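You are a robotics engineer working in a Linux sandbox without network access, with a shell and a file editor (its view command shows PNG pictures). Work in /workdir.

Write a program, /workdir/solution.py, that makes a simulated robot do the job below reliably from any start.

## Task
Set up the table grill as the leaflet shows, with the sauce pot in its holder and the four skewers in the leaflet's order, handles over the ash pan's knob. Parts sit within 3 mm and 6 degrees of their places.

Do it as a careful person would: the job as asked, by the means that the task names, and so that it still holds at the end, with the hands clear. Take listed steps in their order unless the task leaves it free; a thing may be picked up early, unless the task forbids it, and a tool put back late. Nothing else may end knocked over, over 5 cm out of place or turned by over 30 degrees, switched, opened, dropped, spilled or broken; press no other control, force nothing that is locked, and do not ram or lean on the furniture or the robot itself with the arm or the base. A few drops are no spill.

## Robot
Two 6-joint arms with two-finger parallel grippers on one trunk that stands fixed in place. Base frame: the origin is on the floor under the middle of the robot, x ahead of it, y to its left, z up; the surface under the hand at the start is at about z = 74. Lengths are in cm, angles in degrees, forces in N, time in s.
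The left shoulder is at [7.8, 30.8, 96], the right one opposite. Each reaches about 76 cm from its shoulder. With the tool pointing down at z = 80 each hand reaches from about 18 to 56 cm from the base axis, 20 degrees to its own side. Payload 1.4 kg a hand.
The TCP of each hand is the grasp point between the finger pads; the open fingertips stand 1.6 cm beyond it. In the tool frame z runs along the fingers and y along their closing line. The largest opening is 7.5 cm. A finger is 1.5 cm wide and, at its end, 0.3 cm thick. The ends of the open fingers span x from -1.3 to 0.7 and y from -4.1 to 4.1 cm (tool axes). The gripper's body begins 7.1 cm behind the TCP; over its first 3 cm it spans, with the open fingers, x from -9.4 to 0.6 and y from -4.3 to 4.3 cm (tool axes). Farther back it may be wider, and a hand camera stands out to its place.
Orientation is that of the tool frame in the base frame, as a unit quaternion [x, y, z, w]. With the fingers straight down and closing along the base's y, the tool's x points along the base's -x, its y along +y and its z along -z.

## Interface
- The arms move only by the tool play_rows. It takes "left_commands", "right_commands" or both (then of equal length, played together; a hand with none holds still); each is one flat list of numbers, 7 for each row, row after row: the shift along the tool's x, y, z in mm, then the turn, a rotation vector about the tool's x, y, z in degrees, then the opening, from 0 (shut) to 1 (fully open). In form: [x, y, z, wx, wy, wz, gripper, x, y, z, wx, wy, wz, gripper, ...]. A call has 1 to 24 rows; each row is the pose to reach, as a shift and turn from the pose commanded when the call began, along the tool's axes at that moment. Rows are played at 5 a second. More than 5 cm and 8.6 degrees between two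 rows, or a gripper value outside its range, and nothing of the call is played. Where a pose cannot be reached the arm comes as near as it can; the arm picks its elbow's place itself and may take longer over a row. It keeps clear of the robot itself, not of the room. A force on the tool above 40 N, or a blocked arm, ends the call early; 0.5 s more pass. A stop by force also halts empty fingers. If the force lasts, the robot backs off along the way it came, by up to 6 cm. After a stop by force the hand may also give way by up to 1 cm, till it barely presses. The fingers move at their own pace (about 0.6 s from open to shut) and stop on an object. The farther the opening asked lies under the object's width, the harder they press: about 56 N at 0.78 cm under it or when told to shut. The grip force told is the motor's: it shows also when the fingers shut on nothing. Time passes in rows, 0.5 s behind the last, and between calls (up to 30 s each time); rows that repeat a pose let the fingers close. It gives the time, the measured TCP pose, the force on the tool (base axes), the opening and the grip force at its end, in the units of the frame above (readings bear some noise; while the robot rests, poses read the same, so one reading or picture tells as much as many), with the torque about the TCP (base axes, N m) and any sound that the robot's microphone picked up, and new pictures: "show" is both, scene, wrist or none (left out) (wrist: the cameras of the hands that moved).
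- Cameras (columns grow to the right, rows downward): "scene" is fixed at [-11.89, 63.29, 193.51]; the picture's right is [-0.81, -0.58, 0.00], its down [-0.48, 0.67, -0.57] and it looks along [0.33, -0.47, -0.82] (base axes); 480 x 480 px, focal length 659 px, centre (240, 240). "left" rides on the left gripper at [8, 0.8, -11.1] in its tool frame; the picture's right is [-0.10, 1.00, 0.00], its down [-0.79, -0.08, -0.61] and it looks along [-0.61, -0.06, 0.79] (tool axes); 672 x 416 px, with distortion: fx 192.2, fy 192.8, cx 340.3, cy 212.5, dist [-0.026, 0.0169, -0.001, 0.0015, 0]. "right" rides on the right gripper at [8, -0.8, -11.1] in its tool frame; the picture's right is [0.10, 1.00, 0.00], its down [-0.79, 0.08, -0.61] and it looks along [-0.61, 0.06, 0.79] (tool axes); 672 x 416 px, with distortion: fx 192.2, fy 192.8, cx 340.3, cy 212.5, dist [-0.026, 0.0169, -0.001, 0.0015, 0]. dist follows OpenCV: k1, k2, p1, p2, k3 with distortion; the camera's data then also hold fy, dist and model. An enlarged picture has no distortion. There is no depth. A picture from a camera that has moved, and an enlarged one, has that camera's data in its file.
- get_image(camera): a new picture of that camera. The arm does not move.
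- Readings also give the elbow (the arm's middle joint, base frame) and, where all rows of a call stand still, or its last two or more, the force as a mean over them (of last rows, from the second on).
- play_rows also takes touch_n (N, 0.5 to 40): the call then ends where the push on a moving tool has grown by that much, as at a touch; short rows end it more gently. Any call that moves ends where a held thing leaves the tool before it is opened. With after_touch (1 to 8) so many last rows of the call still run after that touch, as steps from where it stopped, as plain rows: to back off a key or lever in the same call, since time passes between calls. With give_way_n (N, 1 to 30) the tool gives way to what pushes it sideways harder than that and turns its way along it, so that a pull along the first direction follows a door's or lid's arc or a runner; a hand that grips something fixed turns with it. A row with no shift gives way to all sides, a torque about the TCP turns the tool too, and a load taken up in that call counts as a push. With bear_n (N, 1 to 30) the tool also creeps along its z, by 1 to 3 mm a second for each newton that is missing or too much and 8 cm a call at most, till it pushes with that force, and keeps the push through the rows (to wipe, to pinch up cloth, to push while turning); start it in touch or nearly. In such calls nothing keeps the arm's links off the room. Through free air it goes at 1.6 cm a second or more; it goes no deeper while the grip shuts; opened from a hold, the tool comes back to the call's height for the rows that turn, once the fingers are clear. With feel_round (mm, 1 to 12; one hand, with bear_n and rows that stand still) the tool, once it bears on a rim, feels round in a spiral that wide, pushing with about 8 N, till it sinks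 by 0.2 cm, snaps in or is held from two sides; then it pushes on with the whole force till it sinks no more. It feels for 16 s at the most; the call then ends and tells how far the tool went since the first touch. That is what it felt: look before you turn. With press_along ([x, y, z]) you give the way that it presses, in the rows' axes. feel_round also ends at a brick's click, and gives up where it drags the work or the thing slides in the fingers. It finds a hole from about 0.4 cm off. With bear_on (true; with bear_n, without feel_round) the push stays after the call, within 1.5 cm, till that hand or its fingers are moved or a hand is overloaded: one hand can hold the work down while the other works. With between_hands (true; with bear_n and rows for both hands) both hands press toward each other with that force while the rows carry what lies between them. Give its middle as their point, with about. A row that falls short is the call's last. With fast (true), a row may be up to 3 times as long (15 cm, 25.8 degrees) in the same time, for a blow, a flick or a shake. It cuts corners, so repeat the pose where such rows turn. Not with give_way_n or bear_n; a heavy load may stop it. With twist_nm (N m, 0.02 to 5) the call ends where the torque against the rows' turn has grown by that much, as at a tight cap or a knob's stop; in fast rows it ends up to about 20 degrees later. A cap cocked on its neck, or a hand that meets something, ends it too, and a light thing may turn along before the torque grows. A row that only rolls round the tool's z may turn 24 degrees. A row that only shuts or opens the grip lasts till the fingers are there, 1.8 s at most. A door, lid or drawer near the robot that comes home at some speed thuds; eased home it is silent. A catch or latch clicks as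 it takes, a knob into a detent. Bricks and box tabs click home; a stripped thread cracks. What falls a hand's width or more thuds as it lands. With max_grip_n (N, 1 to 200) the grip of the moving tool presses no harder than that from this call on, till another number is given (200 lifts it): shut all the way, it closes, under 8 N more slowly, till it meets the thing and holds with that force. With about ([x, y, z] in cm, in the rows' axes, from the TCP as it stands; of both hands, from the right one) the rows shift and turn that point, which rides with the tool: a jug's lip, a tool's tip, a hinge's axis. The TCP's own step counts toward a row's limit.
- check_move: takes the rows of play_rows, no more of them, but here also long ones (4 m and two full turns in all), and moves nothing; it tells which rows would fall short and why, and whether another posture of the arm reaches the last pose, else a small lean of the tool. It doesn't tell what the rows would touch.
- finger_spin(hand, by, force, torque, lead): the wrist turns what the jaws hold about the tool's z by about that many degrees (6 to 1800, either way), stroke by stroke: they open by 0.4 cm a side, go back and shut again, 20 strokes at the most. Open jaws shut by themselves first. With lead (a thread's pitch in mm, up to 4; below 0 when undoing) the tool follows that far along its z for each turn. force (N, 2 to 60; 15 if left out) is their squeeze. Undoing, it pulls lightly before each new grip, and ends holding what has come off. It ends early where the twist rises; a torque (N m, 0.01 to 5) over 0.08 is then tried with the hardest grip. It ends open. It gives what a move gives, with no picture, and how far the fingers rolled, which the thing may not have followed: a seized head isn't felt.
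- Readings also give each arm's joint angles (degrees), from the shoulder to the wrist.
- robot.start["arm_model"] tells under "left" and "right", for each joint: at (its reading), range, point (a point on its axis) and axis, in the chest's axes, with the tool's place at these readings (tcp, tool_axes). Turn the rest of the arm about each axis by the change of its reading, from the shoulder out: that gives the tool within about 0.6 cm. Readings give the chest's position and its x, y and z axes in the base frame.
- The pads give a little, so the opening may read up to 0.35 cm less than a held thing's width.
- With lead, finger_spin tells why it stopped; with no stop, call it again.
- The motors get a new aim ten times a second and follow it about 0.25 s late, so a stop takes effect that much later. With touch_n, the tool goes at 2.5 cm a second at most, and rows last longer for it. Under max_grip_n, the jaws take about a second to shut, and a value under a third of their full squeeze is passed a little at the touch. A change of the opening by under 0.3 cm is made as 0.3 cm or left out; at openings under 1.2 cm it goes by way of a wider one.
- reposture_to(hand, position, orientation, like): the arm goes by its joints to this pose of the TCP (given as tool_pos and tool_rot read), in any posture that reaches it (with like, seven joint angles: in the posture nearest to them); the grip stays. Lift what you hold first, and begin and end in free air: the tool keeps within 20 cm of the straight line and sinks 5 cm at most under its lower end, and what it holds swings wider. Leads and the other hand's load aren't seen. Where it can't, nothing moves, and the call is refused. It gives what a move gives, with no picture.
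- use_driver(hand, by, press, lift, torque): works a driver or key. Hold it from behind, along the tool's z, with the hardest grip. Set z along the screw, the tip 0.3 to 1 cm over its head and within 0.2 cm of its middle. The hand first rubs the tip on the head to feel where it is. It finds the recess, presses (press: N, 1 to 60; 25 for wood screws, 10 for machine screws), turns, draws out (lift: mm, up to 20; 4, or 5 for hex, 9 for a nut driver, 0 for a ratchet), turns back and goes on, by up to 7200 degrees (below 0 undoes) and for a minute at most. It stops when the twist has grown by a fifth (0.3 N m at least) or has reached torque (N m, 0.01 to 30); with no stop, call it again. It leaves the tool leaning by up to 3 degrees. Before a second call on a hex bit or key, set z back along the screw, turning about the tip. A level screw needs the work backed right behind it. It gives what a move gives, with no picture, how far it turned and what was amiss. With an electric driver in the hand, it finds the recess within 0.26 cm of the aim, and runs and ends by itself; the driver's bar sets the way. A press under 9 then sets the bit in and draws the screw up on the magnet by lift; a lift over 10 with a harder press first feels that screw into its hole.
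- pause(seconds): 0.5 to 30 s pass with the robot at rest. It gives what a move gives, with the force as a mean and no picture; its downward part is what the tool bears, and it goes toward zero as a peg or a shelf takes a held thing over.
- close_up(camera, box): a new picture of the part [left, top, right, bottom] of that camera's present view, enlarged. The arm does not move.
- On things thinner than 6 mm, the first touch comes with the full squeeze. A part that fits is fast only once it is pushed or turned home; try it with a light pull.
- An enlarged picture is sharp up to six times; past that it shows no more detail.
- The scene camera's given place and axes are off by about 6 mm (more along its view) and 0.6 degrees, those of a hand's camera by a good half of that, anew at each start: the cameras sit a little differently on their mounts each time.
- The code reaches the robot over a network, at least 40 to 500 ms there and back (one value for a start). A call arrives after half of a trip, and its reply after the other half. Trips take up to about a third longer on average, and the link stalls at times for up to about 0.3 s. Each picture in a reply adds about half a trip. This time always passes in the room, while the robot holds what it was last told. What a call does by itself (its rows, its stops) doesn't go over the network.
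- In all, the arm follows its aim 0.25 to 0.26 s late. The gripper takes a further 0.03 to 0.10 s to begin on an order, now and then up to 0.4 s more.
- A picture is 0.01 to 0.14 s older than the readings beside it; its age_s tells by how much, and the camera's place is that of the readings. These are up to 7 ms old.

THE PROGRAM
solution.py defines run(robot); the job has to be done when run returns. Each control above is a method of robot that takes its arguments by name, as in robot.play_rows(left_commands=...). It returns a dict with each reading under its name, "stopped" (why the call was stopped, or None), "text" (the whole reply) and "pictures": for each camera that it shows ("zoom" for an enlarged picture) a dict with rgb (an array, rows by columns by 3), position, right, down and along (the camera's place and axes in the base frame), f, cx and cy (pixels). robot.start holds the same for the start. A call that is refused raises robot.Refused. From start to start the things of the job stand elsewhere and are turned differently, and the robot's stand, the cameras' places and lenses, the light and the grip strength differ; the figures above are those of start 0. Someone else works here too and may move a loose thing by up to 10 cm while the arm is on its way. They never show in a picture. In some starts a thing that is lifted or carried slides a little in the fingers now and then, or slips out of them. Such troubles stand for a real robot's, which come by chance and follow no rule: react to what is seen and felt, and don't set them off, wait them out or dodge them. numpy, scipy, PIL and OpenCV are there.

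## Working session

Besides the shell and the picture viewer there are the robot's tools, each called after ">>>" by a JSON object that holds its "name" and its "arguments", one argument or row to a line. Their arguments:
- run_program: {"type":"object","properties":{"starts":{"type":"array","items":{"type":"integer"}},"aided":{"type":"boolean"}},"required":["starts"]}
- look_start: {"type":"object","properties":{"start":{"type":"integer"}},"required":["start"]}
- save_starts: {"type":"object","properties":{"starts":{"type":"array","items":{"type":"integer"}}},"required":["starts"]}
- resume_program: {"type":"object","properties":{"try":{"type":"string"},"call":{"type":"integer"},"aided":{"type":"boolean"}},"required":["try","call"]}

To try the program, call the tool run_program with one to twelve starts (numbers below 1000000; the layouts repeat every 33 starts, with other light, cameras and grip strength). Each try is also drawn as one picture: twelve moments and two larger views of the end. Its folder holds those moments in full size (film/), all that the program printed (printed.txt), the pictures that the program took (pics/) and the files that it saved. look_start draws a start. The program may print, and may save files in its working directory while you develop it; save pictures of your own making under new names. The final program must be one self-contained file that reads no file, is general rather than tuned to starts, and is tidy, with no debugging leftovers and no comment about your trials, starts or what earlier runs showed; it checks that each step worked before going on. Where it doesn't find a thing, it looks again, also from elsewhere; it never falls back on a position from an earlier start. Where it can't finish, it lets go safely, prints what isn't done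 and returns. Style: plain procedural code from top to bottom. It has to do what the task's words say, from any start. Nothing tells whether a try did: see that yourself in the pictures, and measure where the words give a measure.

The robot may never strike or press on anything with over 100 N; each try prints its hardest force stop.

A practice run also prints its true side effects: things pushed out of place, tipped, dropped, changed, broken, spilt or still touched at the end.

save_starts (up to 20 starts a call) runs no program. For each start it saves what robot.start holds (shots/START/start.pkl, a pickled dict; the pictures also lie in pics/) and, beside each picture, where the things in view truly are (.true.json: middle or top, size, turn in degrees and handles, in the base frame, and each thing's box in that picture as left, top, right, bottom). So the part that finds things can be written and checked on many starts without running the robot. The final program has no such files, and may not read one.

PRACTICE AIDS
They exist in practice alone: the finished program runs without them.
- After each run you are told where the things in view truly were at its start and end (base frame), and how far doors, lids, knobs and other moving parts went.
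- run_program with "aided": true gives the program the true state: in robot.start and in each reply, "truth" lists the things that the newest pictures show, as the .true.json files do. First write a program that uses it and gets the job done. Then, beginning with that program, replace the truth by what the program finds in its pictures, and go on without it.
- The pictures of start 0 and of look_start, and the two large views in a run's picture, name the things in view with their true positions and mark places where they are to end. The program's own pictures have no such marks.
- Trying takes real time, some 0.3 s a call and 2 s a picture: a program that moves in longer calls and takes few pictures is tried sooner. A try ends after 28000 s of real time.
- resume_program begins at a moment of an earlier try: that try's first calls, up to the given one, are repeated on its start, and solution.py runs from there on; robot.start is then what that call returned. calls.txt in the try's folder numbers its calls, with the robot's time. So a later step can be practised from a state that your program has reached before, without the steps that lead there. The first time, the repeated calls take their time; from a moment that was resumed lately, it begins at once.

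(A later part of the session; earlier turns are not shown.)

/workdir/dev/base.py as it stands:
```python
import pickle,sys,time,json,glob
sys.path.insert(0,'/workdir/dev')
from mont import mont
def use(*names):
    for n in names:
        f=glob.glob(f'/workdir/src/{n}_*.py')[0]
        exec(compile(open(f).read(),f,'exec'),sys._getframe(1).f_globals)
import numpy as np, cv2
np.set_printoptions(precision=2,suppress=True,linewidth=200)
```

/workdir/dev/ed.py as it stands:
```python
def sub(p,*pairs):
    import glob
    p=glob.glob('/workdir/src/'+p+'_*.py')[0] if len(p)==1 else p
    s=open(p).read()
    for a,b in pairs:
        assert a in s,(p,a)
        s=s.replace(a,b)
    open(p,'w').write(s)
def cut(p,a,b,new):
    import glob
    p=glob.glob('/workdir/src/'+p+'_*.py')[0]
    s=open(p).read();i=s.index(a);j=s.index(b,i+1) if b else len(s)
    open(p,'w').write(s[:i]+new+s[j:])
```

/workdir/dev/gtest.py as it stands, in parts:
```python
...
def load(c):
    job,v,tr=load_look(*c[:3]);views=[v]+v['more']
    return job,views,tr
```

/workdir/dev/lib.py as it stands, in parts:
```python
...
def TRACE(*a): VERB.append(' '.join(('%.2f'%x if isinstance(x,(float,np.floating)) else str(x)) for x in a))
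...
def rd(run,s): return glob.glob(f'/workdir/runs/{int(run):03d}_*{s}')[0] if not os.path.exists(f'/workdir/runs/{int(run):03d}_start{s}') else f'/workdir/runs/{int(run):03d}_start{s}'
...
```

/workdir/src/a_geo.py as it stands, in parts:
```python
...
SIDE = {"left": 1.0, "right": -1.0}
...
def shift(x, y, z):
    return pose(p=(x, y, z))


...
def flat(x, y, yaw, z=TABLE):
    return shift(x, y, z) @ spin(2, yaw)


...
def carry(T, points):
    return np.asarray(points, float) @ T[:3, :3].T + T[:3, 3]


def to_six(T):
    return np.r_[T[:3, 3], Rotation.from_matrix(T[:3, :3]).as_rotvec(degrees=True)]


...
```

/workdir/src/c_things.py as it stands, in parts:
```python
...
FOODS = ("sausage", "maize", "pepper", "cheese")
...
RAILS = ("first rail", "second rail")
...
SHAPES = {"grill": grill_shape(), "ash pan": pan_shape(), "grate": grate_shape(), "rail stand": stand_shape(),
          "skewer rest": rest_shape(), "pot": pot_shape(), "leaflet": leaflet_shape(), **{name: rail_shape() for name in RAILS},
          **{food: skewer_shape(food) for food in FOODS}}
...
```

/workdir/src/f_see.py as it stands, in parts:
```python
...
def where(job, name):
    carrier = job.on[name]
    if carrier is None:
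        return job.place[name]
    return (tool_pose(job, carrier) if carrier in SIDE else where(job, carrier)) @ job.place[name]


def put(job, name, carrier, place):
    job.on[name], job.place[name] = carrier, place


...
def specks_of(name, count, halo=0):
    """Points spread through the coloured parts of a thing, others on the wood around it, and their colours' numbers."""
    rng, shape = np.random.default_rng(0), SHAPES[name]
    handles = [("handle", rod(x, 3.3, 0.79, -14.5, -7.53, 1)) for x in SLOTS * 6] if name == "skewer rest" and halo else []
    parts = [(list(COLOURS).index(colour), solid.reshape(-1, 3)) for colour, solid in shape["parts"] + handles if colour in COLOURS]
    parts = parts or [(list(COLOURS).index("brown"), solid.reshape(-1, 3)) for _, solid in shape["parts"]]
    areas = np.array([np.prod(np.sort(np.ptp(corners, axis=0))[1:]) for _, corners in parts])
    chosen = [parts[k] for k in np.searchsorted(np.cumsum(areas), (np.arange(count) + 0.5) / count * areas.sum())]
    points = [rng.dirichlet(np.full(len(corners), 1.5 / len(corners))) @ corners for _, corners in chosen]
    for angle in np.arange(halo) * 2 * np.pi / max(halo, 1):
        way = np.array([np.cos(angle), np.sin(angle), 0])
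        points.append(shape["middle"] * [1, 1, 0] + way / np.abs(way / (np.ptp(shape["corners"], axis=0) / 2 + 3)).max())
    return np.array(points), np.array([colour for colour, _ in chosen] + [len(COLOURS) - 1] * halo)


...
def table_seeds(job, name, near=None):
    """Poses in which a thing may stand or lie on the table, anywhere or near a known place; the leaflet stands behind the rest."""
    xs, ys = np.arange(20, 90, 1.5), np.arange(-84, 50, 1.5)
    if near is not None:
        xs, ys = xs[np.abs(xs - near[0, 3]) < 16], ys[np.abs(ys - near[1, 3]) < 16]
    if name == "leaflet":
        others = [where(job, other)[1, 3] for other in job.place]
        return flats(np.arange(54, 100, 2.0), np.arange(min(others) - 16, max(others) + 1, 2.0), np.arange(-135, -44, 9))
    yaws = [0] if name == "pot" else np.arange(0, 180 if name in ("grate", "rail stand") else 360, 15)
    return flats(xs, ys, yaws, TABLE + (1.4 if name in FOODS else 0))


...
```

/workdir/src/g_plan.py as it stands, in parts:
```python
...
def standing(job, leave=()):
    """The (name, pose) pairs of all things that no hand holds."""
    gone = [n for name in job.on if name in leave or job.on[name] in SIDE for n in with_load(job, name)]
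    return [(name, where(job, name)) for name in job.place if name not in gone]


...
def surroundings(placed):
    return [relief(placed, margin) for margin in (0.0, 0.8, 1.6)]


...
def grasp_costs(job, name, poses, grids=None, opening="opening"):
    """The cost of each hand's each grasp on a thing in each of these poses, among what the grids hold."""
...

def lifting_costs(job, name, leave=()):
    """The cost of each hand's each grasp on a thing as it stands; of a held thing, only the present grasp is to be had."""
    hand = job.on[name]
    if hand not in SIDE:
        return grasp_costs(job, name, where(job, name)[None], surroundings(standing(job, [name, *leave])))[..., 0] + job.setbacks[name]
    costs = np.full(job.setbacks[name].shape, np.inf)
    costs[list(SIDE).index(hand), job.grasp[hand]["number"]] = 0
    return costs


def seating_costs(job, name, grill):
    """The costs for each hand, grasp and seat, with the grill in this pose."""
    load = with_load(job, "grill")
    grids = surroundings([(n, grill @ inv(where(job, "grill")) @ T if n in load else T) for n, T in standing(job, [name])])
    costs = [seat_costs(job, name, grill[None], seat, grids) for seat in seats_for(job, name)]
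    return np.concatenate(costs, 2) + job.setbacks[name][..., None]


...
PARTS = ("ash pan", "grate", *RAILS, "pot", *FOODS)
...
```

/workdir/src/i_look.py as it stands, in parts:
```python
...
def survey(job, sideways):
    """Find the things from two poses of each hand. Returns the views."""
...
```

View /workdir/runs/047_start370/film.png

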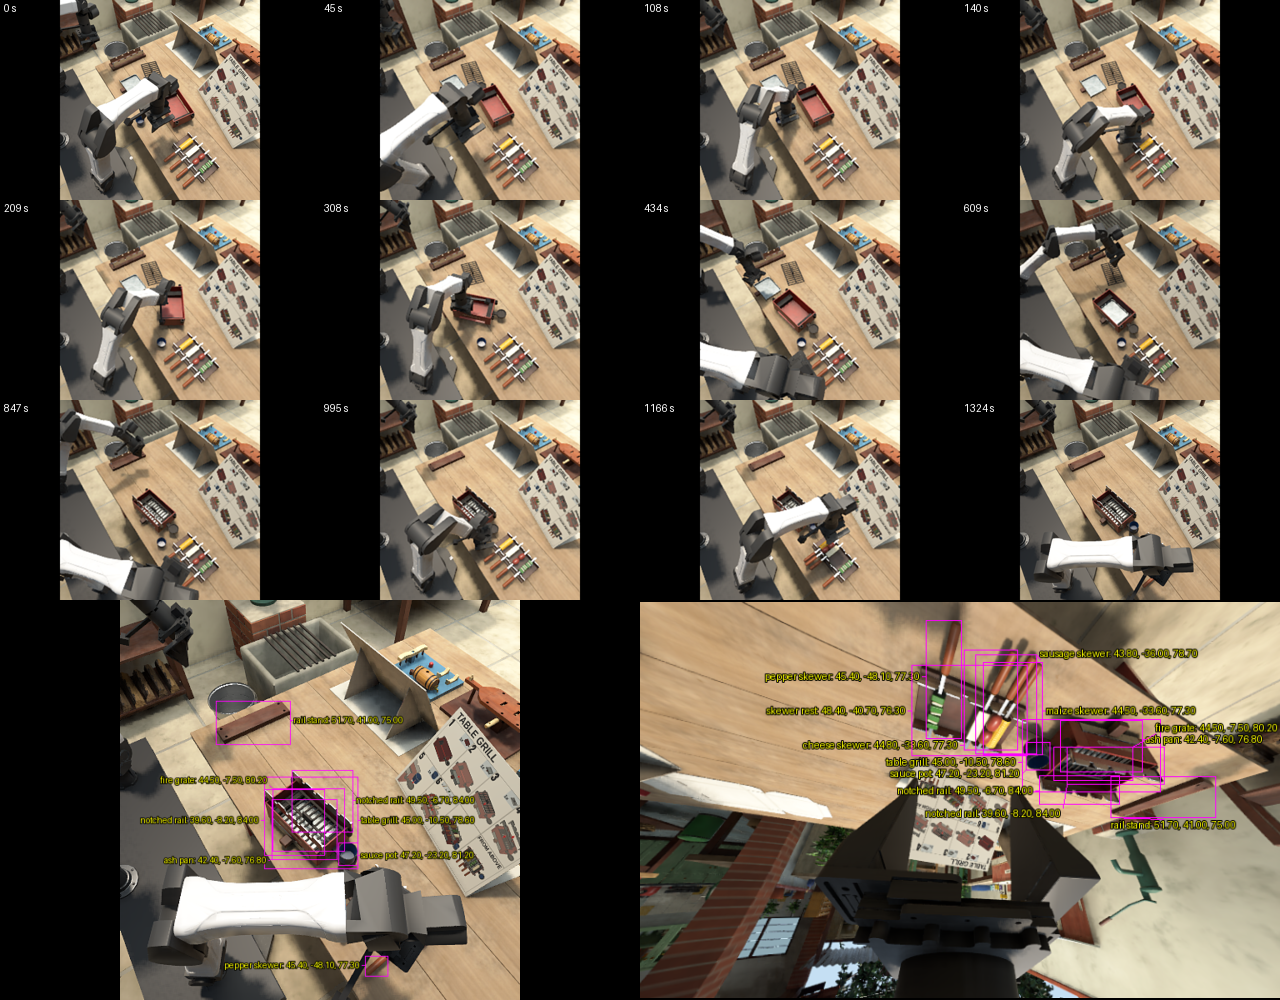

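```bash
cd /workdir && cat dev/mkres.py dev/fixres.py; cat dev/build.py; grep -n "def TRACE_RESUME" -A22 dev/*.py | head -50; ls dev/x_*; grep -n "left the tool\|slip" runs/047_start370/calls.txt | head; sed -n 470,521p runs/047_start370/calls.txt | cut -c1-100 | tr '\n' ';'
```

```text
import sys,pickle
run,s,n=sys.argv[1:4]
import glob
d=glob.glob(f'/workdir/runs/{int(run):03d}_*{s}')[0]
st=pickle.load(open(f'{d}/{n}.pkl','rb'))
st=st[0] if isinstance(st,tuple) else st
pickle.dump(st,open('/workdir/dev/resume.pkl','wb'));print(st['reply']['t'])
from lib import *
st=pickle.load(open('/workdir/dev/resume.pkl','rb'))
st['setbacks']={name: np.zeros((2, len(grasps))) for name, grasps in GRASPS.items()}
st['grasp']={h:{'edgewise':False,**g} for h,g in st['grasp'].items()}
pickle.dump(st,open('/workdir/dev/resume.pkl','wb'))
import glob,sys,re
final='final' in sys.argv
parts=[open(f).read().strip('\n') for f in sorted(glob.glob('/workdir/src/*.py'))]
extra=[a for a in sys.argv[1:] if a.endswith('.py')]
s='\n\n\n'.join(parts)+'\n'
if final: s=''.join(l for l in s.splitlines(True) if 'TRACE' not in l)
else: s+='\n\n'+open('/workdir/dev/trace.py').read()+''.join('\n'+open(f).read() for f in extra)
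s=re.sub(r'\n{4,}','\n\n\n',s)
compile(s,'s','exec');open('/workdir/solution.py','w').write(s);print(len(s.splitlines()),'lines')
dev/trace.py:48:def TRACE_RESUME(job):
dev/trace.py-49-    import os
dev/trace.py-50-    if job.reply['t']>1 and os.path.exists('/workdir/dev/resume.pkl'):
dev/trace.py-51-        st=_pk.load(open('/workdir/dev/resume.pkl','rb'))
dev/trace.py-52-        for k,v in st.items():
dev/trace.py-53-            if k not in('reply',): setattr(job,k,v)
dev/x_body.py
dev/x_dith.py
dev/x_drop.py
dev/x_hyst.py
dev/x_rail.py
dev/x_stop.py
dev/x_survey.py
470 1074.4 s play_rows;471 1078.1 s play_rows;472 1078.3 s get_image;473 1078.5 s close_up;474 1083.9 s play_rows;475 1084.0 s get_image;476 1084.3 s close_up;477 1089.5 s play_rows;478 1093.1 s play_rows;479 1096.6 s play_rows;480 1096.7 s get_image;481 1097.0 s close_up;482 1098.7 s play_rows;483 1104.1 s play_rows;484 1105.6 s play_rows;485 1108.1 s play_rows;486 1113.5 s play_rows;487 1114.6 s play_rows;488 1118.5 s play_rows;489 1122.2 s play_rows;490 1122.3 s get_image;491 1122.5 s close_up;492 1122.8 s close_up;493 1128.5 s play_rows;494 1132.2 s play_rows;495 1132.3 s get_image;496 1132.6 s close_up;497 1137.8 s play_rows;498 1138.0 s get_image;499 1138.3 s close_up;500 1143.5 s play_rows;501 1143.6 s get_image;502 1143.9 s close_up;503 1145.6 s play_rows;504 1151.1 s play_rows;505 1152.4 s play_rows;506 1156.1 s play_rows;507 1161.6 s play_rows;508 1162.7 s play_rows;509 1165.8 s play_rows;510 1169.5 s play_rows;511 1169.6 s get_image;512 1169.8 s close_up;513 1170.1 s close_up;514 1177.2 s play_rows;515 1180.8 s play_rows;516 1181.0 s get_image;517 1181.2 s close_up;518 1181.5 s close_up;519 1188.1 s play_rows;520 1191.8 s play_rows;521 1192.0 s get_image;
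```

```bash
cd /workdir && cat > /tmp/w3.py <<'EOF'
from lib import *
st,vs,tr=pickle.load(open(sorted(glob.glob(rd(46,345)+'/search*.pkl'))[0],'rb'));job=SimpleNamespace(**st)
for n in list(job.on):
    if n in ('leaflet',): continue
job.lost=set();job.error={h:np.zeros(12) for h in SIDE}
put(job,'grill',None,flat(45.0,-10.5,-81)@shift(-3.05,0,0));put(job,'skewer rest',None,flat(48.4,-40.7,-87));put(job,'rail stand',None,flat(51.7,41,0))
put(job,'leaflet',None,flat(78,-38,-90))
for n,T in ((RAILS[0],shift(0,5,7)),(RAILS[1],shift(0,-5,7)),('pot',shift(16,0,5))): put(job,n,'grill',T)
for n,x in (('maize',-7.2),('cheese',-2.4),('pepper',7.2)): put(job,n,'skewer rest',shift(x,0,3.3))
print({n:carry(where(job,n),SHAPES[n]['middle']).round(1) for n in FOODS[1:]})
put(job,'sausage',None,flat(43.8,-36.0,-88,78.7)@shift(*-SHAPES['sausage']['middle']))
for n in FOODS: print(n,'as is',lifting_costs(job,n).min(),'other skewers left out',lifting_costs(job,n,FOODS).min())
EOF
dev/py /tmp/w3.py
```

```text
{'maize': array([ 44.6, -33.7,  77.3]), 'pepper': array([ 45.3, -48.1,  77.3]), 'cheese': array([ 44.8, -38.5,  77.3])}
sausage as is 2.775 other skewers left out 0.0
maize as is inf other skewers left out 0.0
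pepper as is 0.0 other skewers left out 0.0
cheese as is inf other skewers left out 0.0
```

```bash
cd /workdir && cat > /tmp/e.py <<'EOF'
from ed import *
cut('g','def lifting_costs(','def seating_costs(','''def lifting_costs(job, name, leave=()):
    """The cost of each hand's each grasp on a thing as it stands; of a held thing, only the present grasp is to be had.

    Where a skewer has fallen so close to others that there is no room, the thin fingertips may nudge their round handles apart.
    """
    hand, costs = job.on[name], np.full(job.setbacks[name].shape, np.inf)
    if hand in SIDE:
        costs[list(SIDE).index(hand), job.grasp[hand]["number"]] = 0
        return costs
    for nudge, loose in enumerate([(), FOODS] if name in FOODS else [()]):
        if not np.isfinite(costs.min()):
            grids = surroundings(standing(job, [name, *leave, *loose]))
            costs = grasp_costs(job, name, where(job, name)[None], grids)[..., 0] + job.setbacks[name] + 3 * nudge
    return costs


''')
EOF
dev/py /tmp/e.py; mv dev/resume.pkl dev/resume_old.pkl; cat > dev/x_mid.py <<'EOF'
# development only: take up a half-done job whose sausage has just been dropped near the rest
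_find=find_all
def find_all(job):
    job.handled |= set(PARTS[:5])
    for n in PARTS[:5]: job.placings[n]=1
    job.views=survey(job,26)
    put(job,'sausage',None,flat(47,-38,-87)); job.lost.add('sausage'); job.handled.add('sausage'); job.unsure.add('sausage')
    _find(job)
    job.settled |= set(PARTS[:5]); job.checked.add('sausage')
    TRACE('TEXT on',job.on)
_route=route
def route(job,name):
    T=where(job,name)
    TRACE('TEXT route',name,job.on[name],carry(T,SHAPES[name]['middle']),to_six(T)[3:],'plain',grasp_costs(job,name,T[None],surroundings(standing(job,[name]))).min(),'all',lifting_costs(job,name).min())
    return _route(job,name)
EOF
python3 dev/build.py dev/x_mid.py
```

```text
2646 linesmv: cannot stat 'dev/resume.pkl': No such file or directory
```

>>> {"name": "resume_program", "arguments": {
  "try": "047_start370",
  "call": 508,
  "aided": true
}}

```text
start 370: the program ran to its end; ended at 2771 s after 631 calls; force stops 0; side effects: none; picture: runs/048_start370/film.png
truly, at the start (base frame, cm): table grill middle [56.6, -8.4, 78.6], turned 83.0 degrees; ash pan middle [43.1, 18.3, 75.4], turned -90.0 degrees; fire grate middle [61.3, 21.2, 75.6], turned -106.0 degrees; notched rail middle [52.6, 43.4, 77.4], turned 0.0 degrees; notched rail middle [52.6, 39.0, 77.4], turned 0.0 degrees; sausage skewer middle [45.1, -43.3, 77.3], turned -87.0 degrees; maize skewer middle [44.5, -33.7, 77.3], turned -87.0 degrees; pepper skewer middle [45.4, -48.1, 77.3], turned -87.0 degrees; cheese skewer middle [44.8, -38.5, 77.3], turned -87.0 degrees; sauce pot middle [34.9, -7.8, 76.2], turned 171.0 degrees; skewer rest middle [48.4, -40.7, 76.3], turned -87.0 degrees; rail stand middle [52.6, 41.2, 75.0], turned -90.0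 degrees
truly, at the end (base frame, cm): table grill middle [44.9, -10.6, 78.6], turned -82.0 degrees; ash pan middle [42.3, -7.7, 76.8], turned -82.0 degrees; fire grate middle [44.4, -7.5, 80.2], turned -82.0 degrees; notched rail middle [49.4, -6.9, 84.0], turned -81.0 degrees; notched rail middle [39.5, -8.2, 84.0], turned -82.0 degrees; sausage skewer middle [57.3, -16.3, 75.2], turned 173.0 degrees; maize skewer middle [44.5, -33.6, 77.3], turned -87.0 degrees; pepper skewer middle [45.4, -48.1, 77.3], turned -87.0 degrees; cheese skewer middle [44.8, -38.6, 77.3], turned -87.0 degrees; sauce pot middle [46.6, -23.5, 81.2], turned -115.0 degrees; rail stand middle [51.7, 41.0, 75.0], turned -90.0 degrees; skewer rest middle [48.4, -40.7, 76.3], turned -87.0 degrees
Setback: the pot is not seen where it was
Setback: the pot is not seen where it was
Setback: the pot is not seen where it was
Setback: the pot is not seen where it was
Setback: the pot is not seen where it was
Setback: the pot is not seen where it was
Setback: the pot is not seen where it was
Setback: the pot is not seen where it was
Setback: the pot is not seen where it was
Setback: the pot is not seen where it was
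Setback: the pot is not seen where it was
Setback: the fingers do not get round the grill
Setback: the fingers do not get round the grill
Setback: the pot is not seen where it was
Setback: the pot is not seen where it was
Setback: the pot is not seen where it was
Setback: the pot is not seen where it was
Setback: the pot is not seen where it was
Not in place: pot, sausage, maize, pepper, cheese
```

```bash
cd /workdir && cp dev/final_v3.py solution.py; grep -v "register\|  reach" runs/048_start370/trace.txt | cut -c1-210 | awk '/TEXT on/{p=1} p' | head -90; grep "locate pot" runs/048_start370/trace.txt | head -8
```

```text
[94 1399 997] TEXT on {'grill': None, 'ash pan': 'grill', 'rail stand': None, 'grate': 'grill', 'pot': None, 'first rail': 'grill', 'second rail': 'grill', 'sausage': None, 'skewer rest': None, 'leaflet': None,
[94 1399 997] STATE sausage
[100 1411 1006]   locate sausage share 0.16 colour 0.00 length 642 [ 52.79 -42.07  77.3 ] 97
[100 1411 1006]   locate sausage share 0.10 colour 0.00 length 935 [ 52.46 -42.08  77.25] -83
[100 1411 1006]   locate sausage share 0.26 colour 0.00 length 808 [46.64 -4.54 85.85] 100
[100 1411 1006]   locate sausage share 0.19 colour 0.00 length 358 [46.18  0.57 85.96] 100
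[100 1411 1007]   locate sausage share 0.34 colour 0.22 length 832 [ 41.48 -35.65  75.3 ] 90
[100 1411 1007]   locate sausage share 0.23 colour 0.00 length 958 [ 45.35 -34.04  75.64] -84
[100 1411 1007]   locate sausage share 0.21 colour 0.00 length 1145 [ 43.21 -48.54  75.26] -88
[100 1411 1008]   locate sausage share 0.75 colour 0.77 length 1006 [ 51.29 -34.92  78.55] -85
[100 1411 1008]   locate sausage share 0.49 colour 0.29 length 869 [ 48.2  -35.1   81.45] -89
[100 1411 1008]   locate sausage share 0.37 colour 0.00 length 1522 [ 40.24 -37.67  80.69] -97
[100 1411 1008] STATE sausage
[100 1411 1008] TEXT route sausage None [ 47.75 -35.19  78.45] [  0.73   0.16 -84.98] plain 0.40 all 0.40
[100 1411 1008] bring sausage 17.91 right 62 False
[105 1427 1019]   locate sausage share 0.78 colour 0.53 length 1082 [ 51.01 -34.76  78.7 ] -85
[105 1427 1019]   locate sausage share 0.63 colour 0.02 length 1256 [ 50.21 -37.38  78.53] -85
[105 1427 1019]   locate sausage share 0.78 colour 0.53 length 1082 [ 51.01 -34.76  78.7 ] -85
[105 1427 1019]   locate sausage share 0.56 colour 0.42 length 1265 [ 49.97 -34.86  78.65] -85
[105 1427 1019]   locate sausage share 0.52 colour 0.03 length 1195 [ 48.99 -37.48  78.5 ] -85
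[105 1427 1019]   pushed sausage [1.18 1.18 0.83] [-0.01 -0.1   0.03 -0.31 -0.01  0.07]
[105 1427 1020] look 1 r corr 0.57 1.6 pot 0.26/298 *sausa 0.68/1094 maize 0.27/643 
[108 1434 1025] look 2 r corr 0.08 0.3 pot 0.18/248 *sausa 0.61/1047 maize 0.25/647 
[108 1434 1025] home sausage None 3.60 [0.11 0.14]
[111 1440 1032]   RIVAL first rail [0.46 0.48 0.35 0.32 0.28 0.26] [-0.26  0.26 -0.11 -0.08 -0.11 -0.75]
[111 1440 1032] look 3 r corr 0.12 0.5 *sausa 0.60/825 maize 0.28/388 
[111 1440 1032] home sausage None 0 [0.13 0.08]
[112 1442 1034] closed sausage 1.50 [ 0.04  0.09 -0.09 -0.06  0.55 -0.23]
[119 1463 1057] look 4 r corr 0.66 1.8 ash p 0.36/247 pot 0.29/429 first 0.26/465 *sausa 0.55/465 maize 0.35/498 
[122 1470 1065] look 5 r corr 0.24 0.4 pot 0.25/1104 first 0.18/379 *sausa 0.54/470 maize 0.16/488 
[122 1470 1065] home None sausage 1.20 [0.26 0.16]
[123 1475 1070]   down 0.50 -0.02
[129 1484 1079] look 6 r corr 0.09 0.1 ash p 0.36/281 pot 0.13/1005 *sausa 0.80/1183 maize 0.21/384 
[129 1484 1079]   locate pot share 0.00 colour 0.00 length 0 [44.15  8.63 79.03] 102
[129 1484 1079]   locate pot share 0.00 colour 0.00 length 0 [44.15  8.63 79.03] 132
[129 1484 1079]   locate pot share 0.70 colour 0.00 length 50 [ 41.92 -29.13  74.  ] 8
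[129 1484 1079]   locate pot share 0.11 colour 0.03 length 90 [ 70.97 -32.99  74.  ] 8
[129 1484 1079]   locate pot share 0.00 colour 0.00 length 0 [ 39.3 -33.2  74. ] -16
[129 1484 1079] done sausage None
[129 1484 1079] STATE pot
[135 1499 1094]   locate pot share 0.20 colour 0.01 length 230 [43.54  8.3  79.02] 103
[135 1499 1094]   locate pot share 0.19 colour 0.01 length 230 [43.5   8.33 79.02] 133
[135 1499 1094]   locate pot share 0.39 colour 0.51 length 446 [ 55.16 -20.7   74.  ] 3
[135 1499 1094]   locate pot share 0.50 colour 0.30 length 498 [ 50.96 -22.64  74.  ] -5
[135 1499 1094]   locate pot share 0.00 colour 0.00 length 0 [ 66.4 -39.8  74. ] -4
[135 1499 1094] STATE pot
[135 1499 1094] TEXT route pot None [ 50.96 -22.64  76.17] [ 0.    0.   -5.33] plain 2.00 all 2.00
[135 1499 1095] bring pot 5.00 right 10 True
[140 1514 1109]   locate pot share 0.35 colour 0.15 length 1623 [ 50.43 -22.87  74.  ] -5
[140 1514 1109]   locate pot share 0.36 colour 0.40 length 1271 [ 51.21 -20.85  74.  ] -5
[140 1514 1109]   locate pot share 0.35 colour 0.15 length 1623 [ 50.36 -22.86  74.  ] -5
[140 1514 1109]   locate pot share 0.44 colour 0.01 length 1158 [ 45.49 -21.1   74.  ] -5
[140 1514 1109]   locate pot share 0.01 colour 0.00 length 79 [ 51.86 -14.14  74.  ] -5
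[140 1514 1109]   pushed pot [] [0. 0. 0. 0. 0. 0.]
[140 1514 1109] look 7 r corr 0.25 0.6 *pot 0.23/1593 first 0.34/493 
[140 1514 1109]   locate pot share 0.41 colour 0.01 length 79 [43.5   8.35 79.02] -17
[140 1514 1109]   locate pot share 0.47 colour 0.01 length 76 [43.5   8.35 79.02] -77
[140 1514 1110]   locate pot share 0.31 colour 0.61 length 1015 [ 52.47 -19.23  74.  ] 4
[140 1514 1110]   locate pot share 0.24 colour 0.59 length 632 [ 51.72 -17.15  74.  ] -9
[140 1514 1110]   locate pot share 0.32 colour 0.51 length 214 [ 55.86 -14.52  74.  ] 13
[140 1514 1110] TROUBLE the pot is not seen where it was 
[142 1523 1117] STATE pot
[148 1533 1128]   locate pot share 0.13 colour 0.01 length 371 [42.72  8.4  79.02] 164
[148 1533 1128]   locate pot share 0.12 colour 0.01 length 365 [42.76  8.32 79.02] -76
[148 1533 1128]   locate pot share 0.47 colour 0.75 length 543 [ 53.81 -22.09  74.  ] 11
[148 1533 1128]   locate pot share 0.46 colour 0.75 length 545 [ 53.91 -22.08  74.  ] -9
[148 1533 1128]   locate pot share 0.46 colour 0.34 length 572 [ 50.63 -22.58  74.  ] 5
[153 1543 1137]   locate pot share 0.23 colour 0.00 length 47 [43.02  8.25 79.02] -76
[153 1543 1137]   locate pot share 0.20 colour 0.00 length 43 [43.04  8.26 79.02] -46
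[153 1543 1138]   locate pot share 0.46 colour 0.73 length 547 [ 53.29 -21.29  74.  ] -12
[153 1543 1138]   locate pot share 0.46 colour 0.71 length 560 [ 53.25 -21.38  74.  ] 4
[153 1543 1138]   locate pot share 0.45 colour 0.73 length 545 [ 53.56 -21.16  74.  ] -12
[161 1566 1159]   locate pot share 0.00 colour 0.00 length 0 [42.92  8.54 79.02] 103
[161 1566 1159]   locate pot share 0.00 colour 0.00 length 0 [42.92  8.54 79.02] 133
[161 1566 1159]   locate pot share 0.53 colour 0.84 length 343 [ 55.49 -29.23  74.  ] -0
[161 1566 1159]   locate pot share 0.53 colour 0.83 length 338 [ 55.56 -29.33  74.  ] 12
[161 1566 1159]   locate pot share 0.57 colour 0.86 length 327 [ 55.08 -28.69  74.  ] 7
[161 1566 1159] STATE pot
[161 1566 1159] TEXT route pot None [ 55.07 -28.69  76.18] [-0.   -0.    6.67] plain 0.25 all 0.25
[161 1566 1160] bring pot 2.09 right 9 True
[168 1590 1178]   locate pot share 0.24 colour 0.09 length 1163 [ 54.17 -28.83  74.  ] 7
[168 1590 1178]   locate pot share 0.18 colour 0.00 length 415 [ 61.22 -23.07  74.  ] 7
[168 1590 1178]   locate pot share 0.31 colour 0.06 length 1393 [ 50.86 -27.54  74.  ] 7
[168 1590 1178]   locate pot share 0.40 colour 0.09 length 924 [ 50.35 -22.89  74.  ] 7
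[168 1590 1178]   locate pot share 0.34 colour 0.00 length 325 [ 60.74 -21.7   74.  ] 7
[168 1590 1178]   pushed pot [] [0. 0. 0. 0. 0. 0.]
[168 1590 1178] look 8 r corr 0.44 0.6 *pot 0.14/1122 first 0.48/287 maize 0.48/1453 
[168 1590 1178]   locate pot share 0.00 colour 0.00 length 0 [43.01  8.41 79.02] 103
[168 1590 1178]   locate pot share 0.00 colour 0.00 length 0 [43.01  8.41 79.02] 133
[168 1590 1178]   locate pot share 0.38 colour 0.32 length 521 [ 49.75 -19.61  74.  ] -9
[25 1218 846]   locate pot share 0.20 colour 0.00 length 376 [44.64  8.33 79.03] 163
[25 1218 846]   locate pot share 0.21 colour 0.00 length 373 [44.62  8.33 79.03] 133
[25 1218 847]   locate pot share 0.53 colour 0.84 length 243 [ 55.03 -29.9   74.  ] 8
[25 1218 847]   locate pot share 0.53 colour 0.85 length 246 [ 55.06 -29.92  74.  ] -16
[25 1218 847]   locate pot share 0.51 colour 0.82 length 245 [ 55.17 -30.05  74.  ] -8
[129 1484 1079]   locate pot share 0.00 colour 0.00 length 0 [44.15  8.63 79.03] 102
[129 1484 1079]   locate pot share 0.00 colour 0.00 length 0 [44.15  8.63 79.03] 132
[129 1484 1079]   locate pot share 0.70 colour 0.00 length 50 [ 41.92 -29.13  74.  ] 8
```

View /workdir/runs/048_start370/film.png

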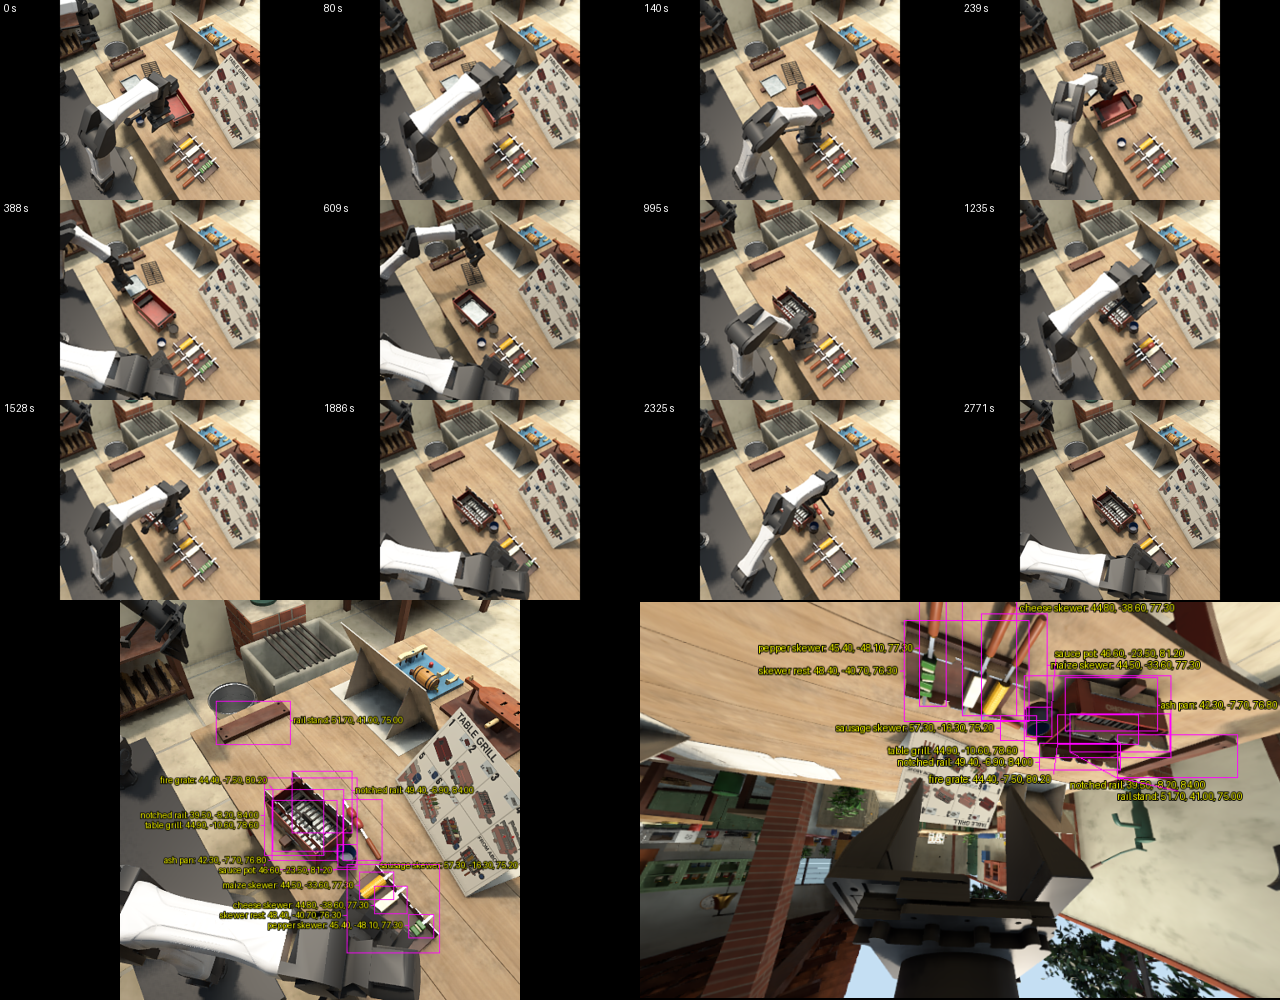

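```bash
cd /workdir && cat > dev/x_route.py <<'EOF'
# development only: trace the skewers' routes
_route=route
def route(job,name):
    if name in FOODS:
        T=where(job,name)
        TRACE('TEXT route',name,job.on[name],carry(T,SHAPES[name]['middle']),to_six(T)[3:],'plain',grasp_costs(job,name,T[None],surroundings(standing(job,[name]))).min(),'all',lifting_costs(job,name).min())
    return _route(job,name)
EOF
python3 dev/build.py dev/x_route.py; cat dev/x_drop.py; cd runs/047_start370/pics; ls | grep png | tail -48 | tr '\n' ' '
```

```text
2638 lines
# development only: drop parts once, to practise the recovery
_pick=pick; _dropped=set(); _rng=[None]
MOST_STEPS,MOST_SETBACKS=110,30
def pick(job,hand,name,grasp):
    _pick(job,hand,name,grasp)
    if _rng[0] is None: _rng[0]=np.random.default_rng(int(abs(job.robot.start['left_tool_pos'][0])*1000))
    r=_rng[0]
    if name in _dropped or name in RAILS or name=='pot': return
    _dropped.add(name)
    if r.random()<(0.75 if name in FOODS else 0.4):
        d=np.r_[r.normal(0,2.0,2),r.uniform(0,6)]
        play(job,hand,between(job.aim[hand],shift(0,0,d[2])@job.aim[hand],1.5,5)+between(shift(0,0,d[2])@job.aim[hand],shift(*d)@job.aim[hand]@spin(2,r.normal(0,8)),1.5,5))
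        TRACE('TEXT DROP',name,d)
        set_fingers(job,hand,job.grasp[hand]['width']+1.5)
        lose(job,name)
        raise RuntimeError('dropped '+name)
546_right.png 547_zoom.png 549_right.png 550_zoom.png 552_right.png 553_zoom.png 563_right.png 564_zoom.png 565_zoom.png 568_right.png 569_zoom.png 570_zoom.png 573_right.png 574_zoom.png 575_zoom.png 578_right.png 579_zoom.png 580_zoom.png 583_right.png 584_zoom.png 585_zoom.png 588_right.png 589_zoom.png 590_zoom.png 594_right.png 595_zoom.png 596_zoom.png 599_right.png 600_zoom.png 601_zoom.png 604_right.png 605_zoom.png 606_zoom.png 609_right.png 610_zoom.png 611_zoom.png 614_right.png 615_zoom.png 616_zoom.png 619_right.png 620_zoom.png 621_zoom.png 625_right.png 626_zoom.png 627_zoom.png 630_right.png 631_zoom.png 632_zoom.png 
```

>>> {"name": "run_program", "arguments": {
  "starts": [370],
  "aided": true
}}

```text
start 370: the program ran to its end; ended at 1526 s after 686 calls; force stops 0; side effects: none; picture: runs/049_start370/film.png
truly, at the start (base frame, cm): table grill middle [56.6, -8.4, 78.6], turned 83.0 degrees; ash pan middle [43.1, 18.3, 75.4], turned -90.0 degrees; fire grate middle [61.3, 21.2, 75.6], turned -106.0 degrees; notched rail middle [52.6, 43.4, 77.4], turned 0.0 degrees; notched rail middle [52.6, 39.0, 77.4], turned 0.0 degrees; sausage skewer middle [45.1, -43.3, 77.3], turned -87.0 degrees; maize skewer middle [44.5, -33.7, 77.3], turned -87.0 degrees; pepper skewer middle [45.4, -48.1, 77.3], turned -87.0 degrees; cheese skewer middle [44.8, -38.5, 77.3], turned -87.0 degrees; sauce pot middle [34.9, -7.8, 76.2], turned 171.0 degrees; skewer rest middle [48.4, -40.7, 76.3], turned -87.0 degrees; rail stand middle [52.6, 41.2, 75.0], turned -90.0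 degrees
truly, at the end (base frame, cm): table grill middle [44.7, -11.1, 78.6], turned -79.0 degrees; ash pan middle [42.0, -8.4, 76.8], turned -79.0 degrees; fire grate middle [44.2, -8.1, 80.2], turned -79.0 degrees; notched rail middle [39.2, -9.2, 84.0], turned -79.0 degrees; notched rail middle [49.1, -7.2, 84.0], turned -79.0 degrees; sausage skewer middle [39.5, -1.8, 85.7], turned -79.0 degrees; maize skewer middle [40.2, -6.6, 85.7], turned -79.0 degrees; pepper skewer middle [41.3, -11.2, 85.7], turned -79.0 degrees; cheese skewer middle [42.1, -15.9, 85.7], turned -79.0 degrees; sauce pot middle [47.4, -23.9, 81.2], turned 109.0 degrees; rail stand middle [51.9, 41.1, 75.0], turned -90.0 degrees; skewer rest middle [48.4, -40.7, 76.3], turned -87.0 degrees
Setback: the pot is not seen where it was
The grill is set up.
```

```bash
cd /workdir && cp dev/final_v3.py solution.py && cmp dev/final_v3.py solution.py && wc -l solution.py && python3 -m py_compile solution.py && echo compiled && grep -nE "truth|open\(|pickle|np\.save|imwrite|\.save\(" solution.py | head; awk 'length>140' solution.py | wc -l; ls runs | tail -20
```

```text
2533 solution.py
compiled
0
046_start341
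046_start343
046_start345
046_start346
046_start347
046_start348
047_start349
047_start350
047_start351
047_start352
047_start353
047_start354
047_start355
047_start356
047_start369
047_start370
047_start371
047_start372
048_start370
049_start370
```

```bash
cd /workdir && diff -r src dev/src_bak15 | head -80; grep -n "^def " solution.py | sed -n 1,260p
```

```text
diff -r src/g_plan.py dev/src_bak15/g_plan.py
165,176c165,170
<     """The cost of each hand's each grasp on a thing as it stands; of a held thing, only the present grasp is to be had.
< 
<     Where a skewer has fallen so close to others that there is no room, the thin fingertips may nudge their round handles apart.
<     """
<     hand, costs = job.on[name], np.full(job.setbacks[name].shape, np.inf)
<     if hand in SIDE:
<         costs[list(SIDE).index(hand), job.grasp[hand]["number"]] = 0
<         return costs
<     for nudge, loose in enumerate([(), FOODS] if name in FOODS else [()]):
<         if not np.isfinite(costs.min()):
<             grids = surroundings(standing(job, [name, *leave, *loose]))
<             costs = grasp_costs(job, name, where(job, name)[None], grids)[..., 0] + job.setbacks[name] + 3 * nudge
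---
>     """The cost of each hand's each grasp on a thing as it stands; of a held thing, only the present grasp is to be had."""
>     hand = job.on[name]
>     if hand not in SIDE:
>         return grasp_costs(job, name, where(job, name)[None], surroundings(standing(job, [name, *leave])))[..., 0] + job.setbacks[name]
>     costs = np.full(job.setbacks[name].shape, np.inf)
>     costs[list(SIDE).index(hand), job.grasp[hand]["number"]] = 0
23:def pose(R=None, p=(0, 0, 0)):
31:def shift(x, y, z):
35:def spin(axis, degrees):
43:def flat(x, y, yaw, z=TABLE):
47:def inv(T):
51:def carry(T, points):
55:def to_six(T):
59:def from_six(v):
63:def gap(A, B):
69:def yaw_of(T):
73:def unit(v):
77:def blend(A, B, t):
83:def prism(outline, a, b, axis=2, scale=1.0):
90:def box(x0, x1, y0, y1, z0, z1):
94:def rod(u, v, radius, a, b, axis=2, scale=1.0, sides=20):
99:def wall(p, q, thick, z0, z1):
106:def faces_of(solid):
115:def depth_outside(shape, points):
121:def hull(solids):
129:def make_shape(parts, rings=(), step=0.35):
163:def grill_shape():
177:def pan_shape():
185:def grate_shape():
193:def notched_plate(half, foot, top, y):
205:def rail_shape():
211:def stand_shape():
216:def rest_shape():
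221:def pot_shape():
225:def skewer_shape(food):
246:def leaflet_shape():
263:def finger_solids(opening, grow=0.0):
275:def hand_solids(opening, grow=0.0):
282:def fingertips_shape():
291:def given_pose(shot):
296:def prepare(shot, mount):
309:def project(picture, seen):
314:def in_frame(picture, seen, border=3):
319:def sample(image, pixels):
326:def hidden(eye, points, blockers, slack=0.08):
347:def edges_in_view(picture, camera, shape, T, blockers):
358:def edge_lines(picture, V, shape, index):
366:def edge_strength(image, pixels, runs, offsets, stride):
378:def find_edges(picture, pixels, runs, spread):
393:def fit(poses, ties, sightings, spreads):
445:def edge_maps(picture, level):
461:def edge_scores(picture, level, seen, runs):
480:def tints(rgb):
484:def likeness(tint, colour):
489:def colour_maps(picture, wood):
500:def colour_scores(picture, maps, seen, colours):
512:def arm_frames(hand, q):
524:def joints_for(hand, T):
543:def joint_room(q):
548:def tool_at(hand, q):
552:def aimed(hand, p, tilt=0.0, roll=0.0):
565:def read_joints(reply, hand):
569:def read_pose(reply, hand):
573:def corrected(hand, error, q):
577:def tool_pose(job, hand):
581:def joints_to(job, hand, T):
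587:def learn_error(job, view):
604:def where(job, name):
611:def put(job, name, carrier, place):
615:def with_load(job, name):
620:def resting(T):
624:def lose(job, name):
631:def blockers_of(job, view, leave=()):
635:def slack_of(job, name, doubt=1.0):
655:def match(job, views, names, spreads, start=None, slack=None):
674:def adopt(job, views, poses, names):
684:def specks_of(name, count, halo=0):
699:def colour_share(job, views, name, T):
717:def in_camera(camera, poses, points, directions=False):
722:def flats(xs, ys, yaws, z=TABLE):
730:def best_apart(poses, scores, count, distance, angle):
741:def colour_votes(job, views, name, poses, count, halo=0):
761:def edge_votes(job, views, name, poses, level):
776:def nudged(T, reach, turn, count=7):
782:def candidates(job, views, name, seeds, depths=(0,)):
804:def propped_candidates(job, views, name, near):
825:def face_votes(views, name, poses, level, stride):
836:def toppled_seeds(job, name, near):
856:def face_candidates(views, name, seeds, count):
870:def locate(job, views, name, guesses, carrier=None):
891:def steadied(views, doubt=1.0):
895:def table_seeds(job, name, near=None):
907:def anchor(job, views):
927:def plainly_seen(share, length):
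932:def improve(job, views, spreads=(0.5, 0.4, 0.3, 0.2)):
937:def seats_on(job, name, base):
952:def enter(job, views, name, near=None, least=0.0):
991:def learn_wood(job, view):
1011:def relief(placed, margin=0.0):
1022:def under(grid, points):
1027:def spread_out(poses, points):
1032:def standing(job, leave=()):
1038:def wire(solids, step):
1052:def finger_points(opening):
1061:def pinch(point, heading, tilt):
1066:def grasps_for(name):
1102:def reach_cost(job, hand, tools, rise=7.0, spare=0.0):
1110:def crowding(grids, tools, opening):
1118:def surroundings(placed):
1122:def toppled(name, T):
1127:def grasp_costs(job, name, poses, grids=None, opening="opening"):
1147:def seats_for(job, name):
1154:def nearest_seat(job, name):
1161:def seat_costs(job, name, grills, seat, grids=None):
1168:def lifting_costs(job, name, leave=()):
1178:def seating_costs(job, name, grill):
1186:def cheapest(costs):
1192:def filled(x0, x1, y0, y1, step=2.0):
1196:def footprint(name):
1203:def distances(taken):
1208:def parking(job, name, seating, way=None):
1244:def built_up(name, grill):
1250:def working_costs(job, grills):
1278:def grill_ways(job, loose):
1325:def swept(way):
1333:def route(job, name):
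1344:def grill_plan(job):
1366:def plan_aside(job):
1390:def held_by(job, hand):
1394:def play(job, hand, aims, **options):
1410:def aim_for(job, hand, T):
1415:def between(A, B, pace, turn):
1421:def rocked(hand, aims, sizes):
1427:def settle(job, hand):
1433:def glide_to_aim(job, hand, aim, pace=0.3):
1438:def glide(job, hand, T, pace=0.3):
1443:def miss(job, hand, T):
1452:def reach(job, hand, T, within, tries=4):
1463:def ease(job, hand, T):
1473:def set_fingers(job, hand, opening, force=60):
1479:def hand_points(job, hand):
1484:def headroom(job, hand, tools, margin):
1490:def aim_over(job, hand, T):
1498:def travel(job, hand, T):
1518:def overlooks(job, hand, T):
1526:def stand_by(job, hand):
1544:def go(job, hand, T):
1559:def zoom(job, hand, window):
1563:def cover_of(job, hand, tool):
1570:def take_view(job, hand, windows, whole=True):
1577:def window_on(job, hand, points, least=170):
1586:def outline_points(job, hand, names):
1595:def align(job, view, pictures):
1615:def register(job, view, pictures, tries=6):
1630:def rivals_of(job, name, length):
1640:def follow_rivals(job, views, name, share, length):
1652:def follow_push(job, views, name, here):
1667:def slides(xs, zs, swings):
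1676:def follow_slide(job, views, name):
1699:def check_blade(job, views, name):
1714:def take_views(job, hand, focus):
1728:def look(job, hand, focus):
1779:def seek(job, views, name, least=0.0):
1786:def viewpoint(job, target, turn=0):
1799:def search(job, name):
1819:def learn_mount(job, hand, pictures):
1831:def survey(job, sideways):
1849:def take_in(job, near, far):
1872:def printed_order(view, picture, leaflet):
1887:def best_reading(views, leaflet):
1891:def read_order(job, views):
1909:def goal(job, hand, base, T, rise=0.0):
1915:def home_in(job, hand, base, T, rise, within, tries=3):
1930:def lay_down(job, hand):
1939:def check_hold(job, hand):
1947:def watch(job, hand, focus):
1959:def failed_grasp(job, name, trouble):
1966:def close_on(job, hand, name, grasp):
1979:def grip(job, hand, name, grasp):
1990:def pick(job, hand, name, grasp):
1997:def let_go(job, hand, base, T):
2011:def set_down(job, hand, spot):
2028:def look_from_beside(job, hand, seat, rise):
2037:def put_home(job, hand, base, seat, roll=0):
2051:def off_the_rim(job, hand):
2057:def lower_into(job, hand, base, seat):
2078:def straighten(job, name):
2098:def rack_costs(job, name):
2105:def put_away(job, hand):
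2120:def take_off(job, name):
2134:def meeting_costs(job, name, giver):
2150:def pass_on(job, name, meeting, grasp):
2168:def raise_rail(job, name):
2193:def slide_in_pan(job, hand, seat):
2209:def pan_push(job):
2225:def push_pan(job):
2245:def misplacement(job, name):
2251:def seated(job, name, allowance=0.0):
2263:def level_grill(job, hand):
2271:def drag_grill(job, way):
2302:def ready_grill(job, due):
2323:def grate_pull(job):
2352:def draw_grate(job):
2378:def new_job(robot):
2396:def find_all(job):
2410:def bring(job, name):
2443:def inspect(job):
2460:def next_step(job):
2484:def recover(job):
2500:def clear_hand(job, hand):
2507:def tried(job, action, *arguments, **options):
2517:def work(job):
2524:def run(robot):
```

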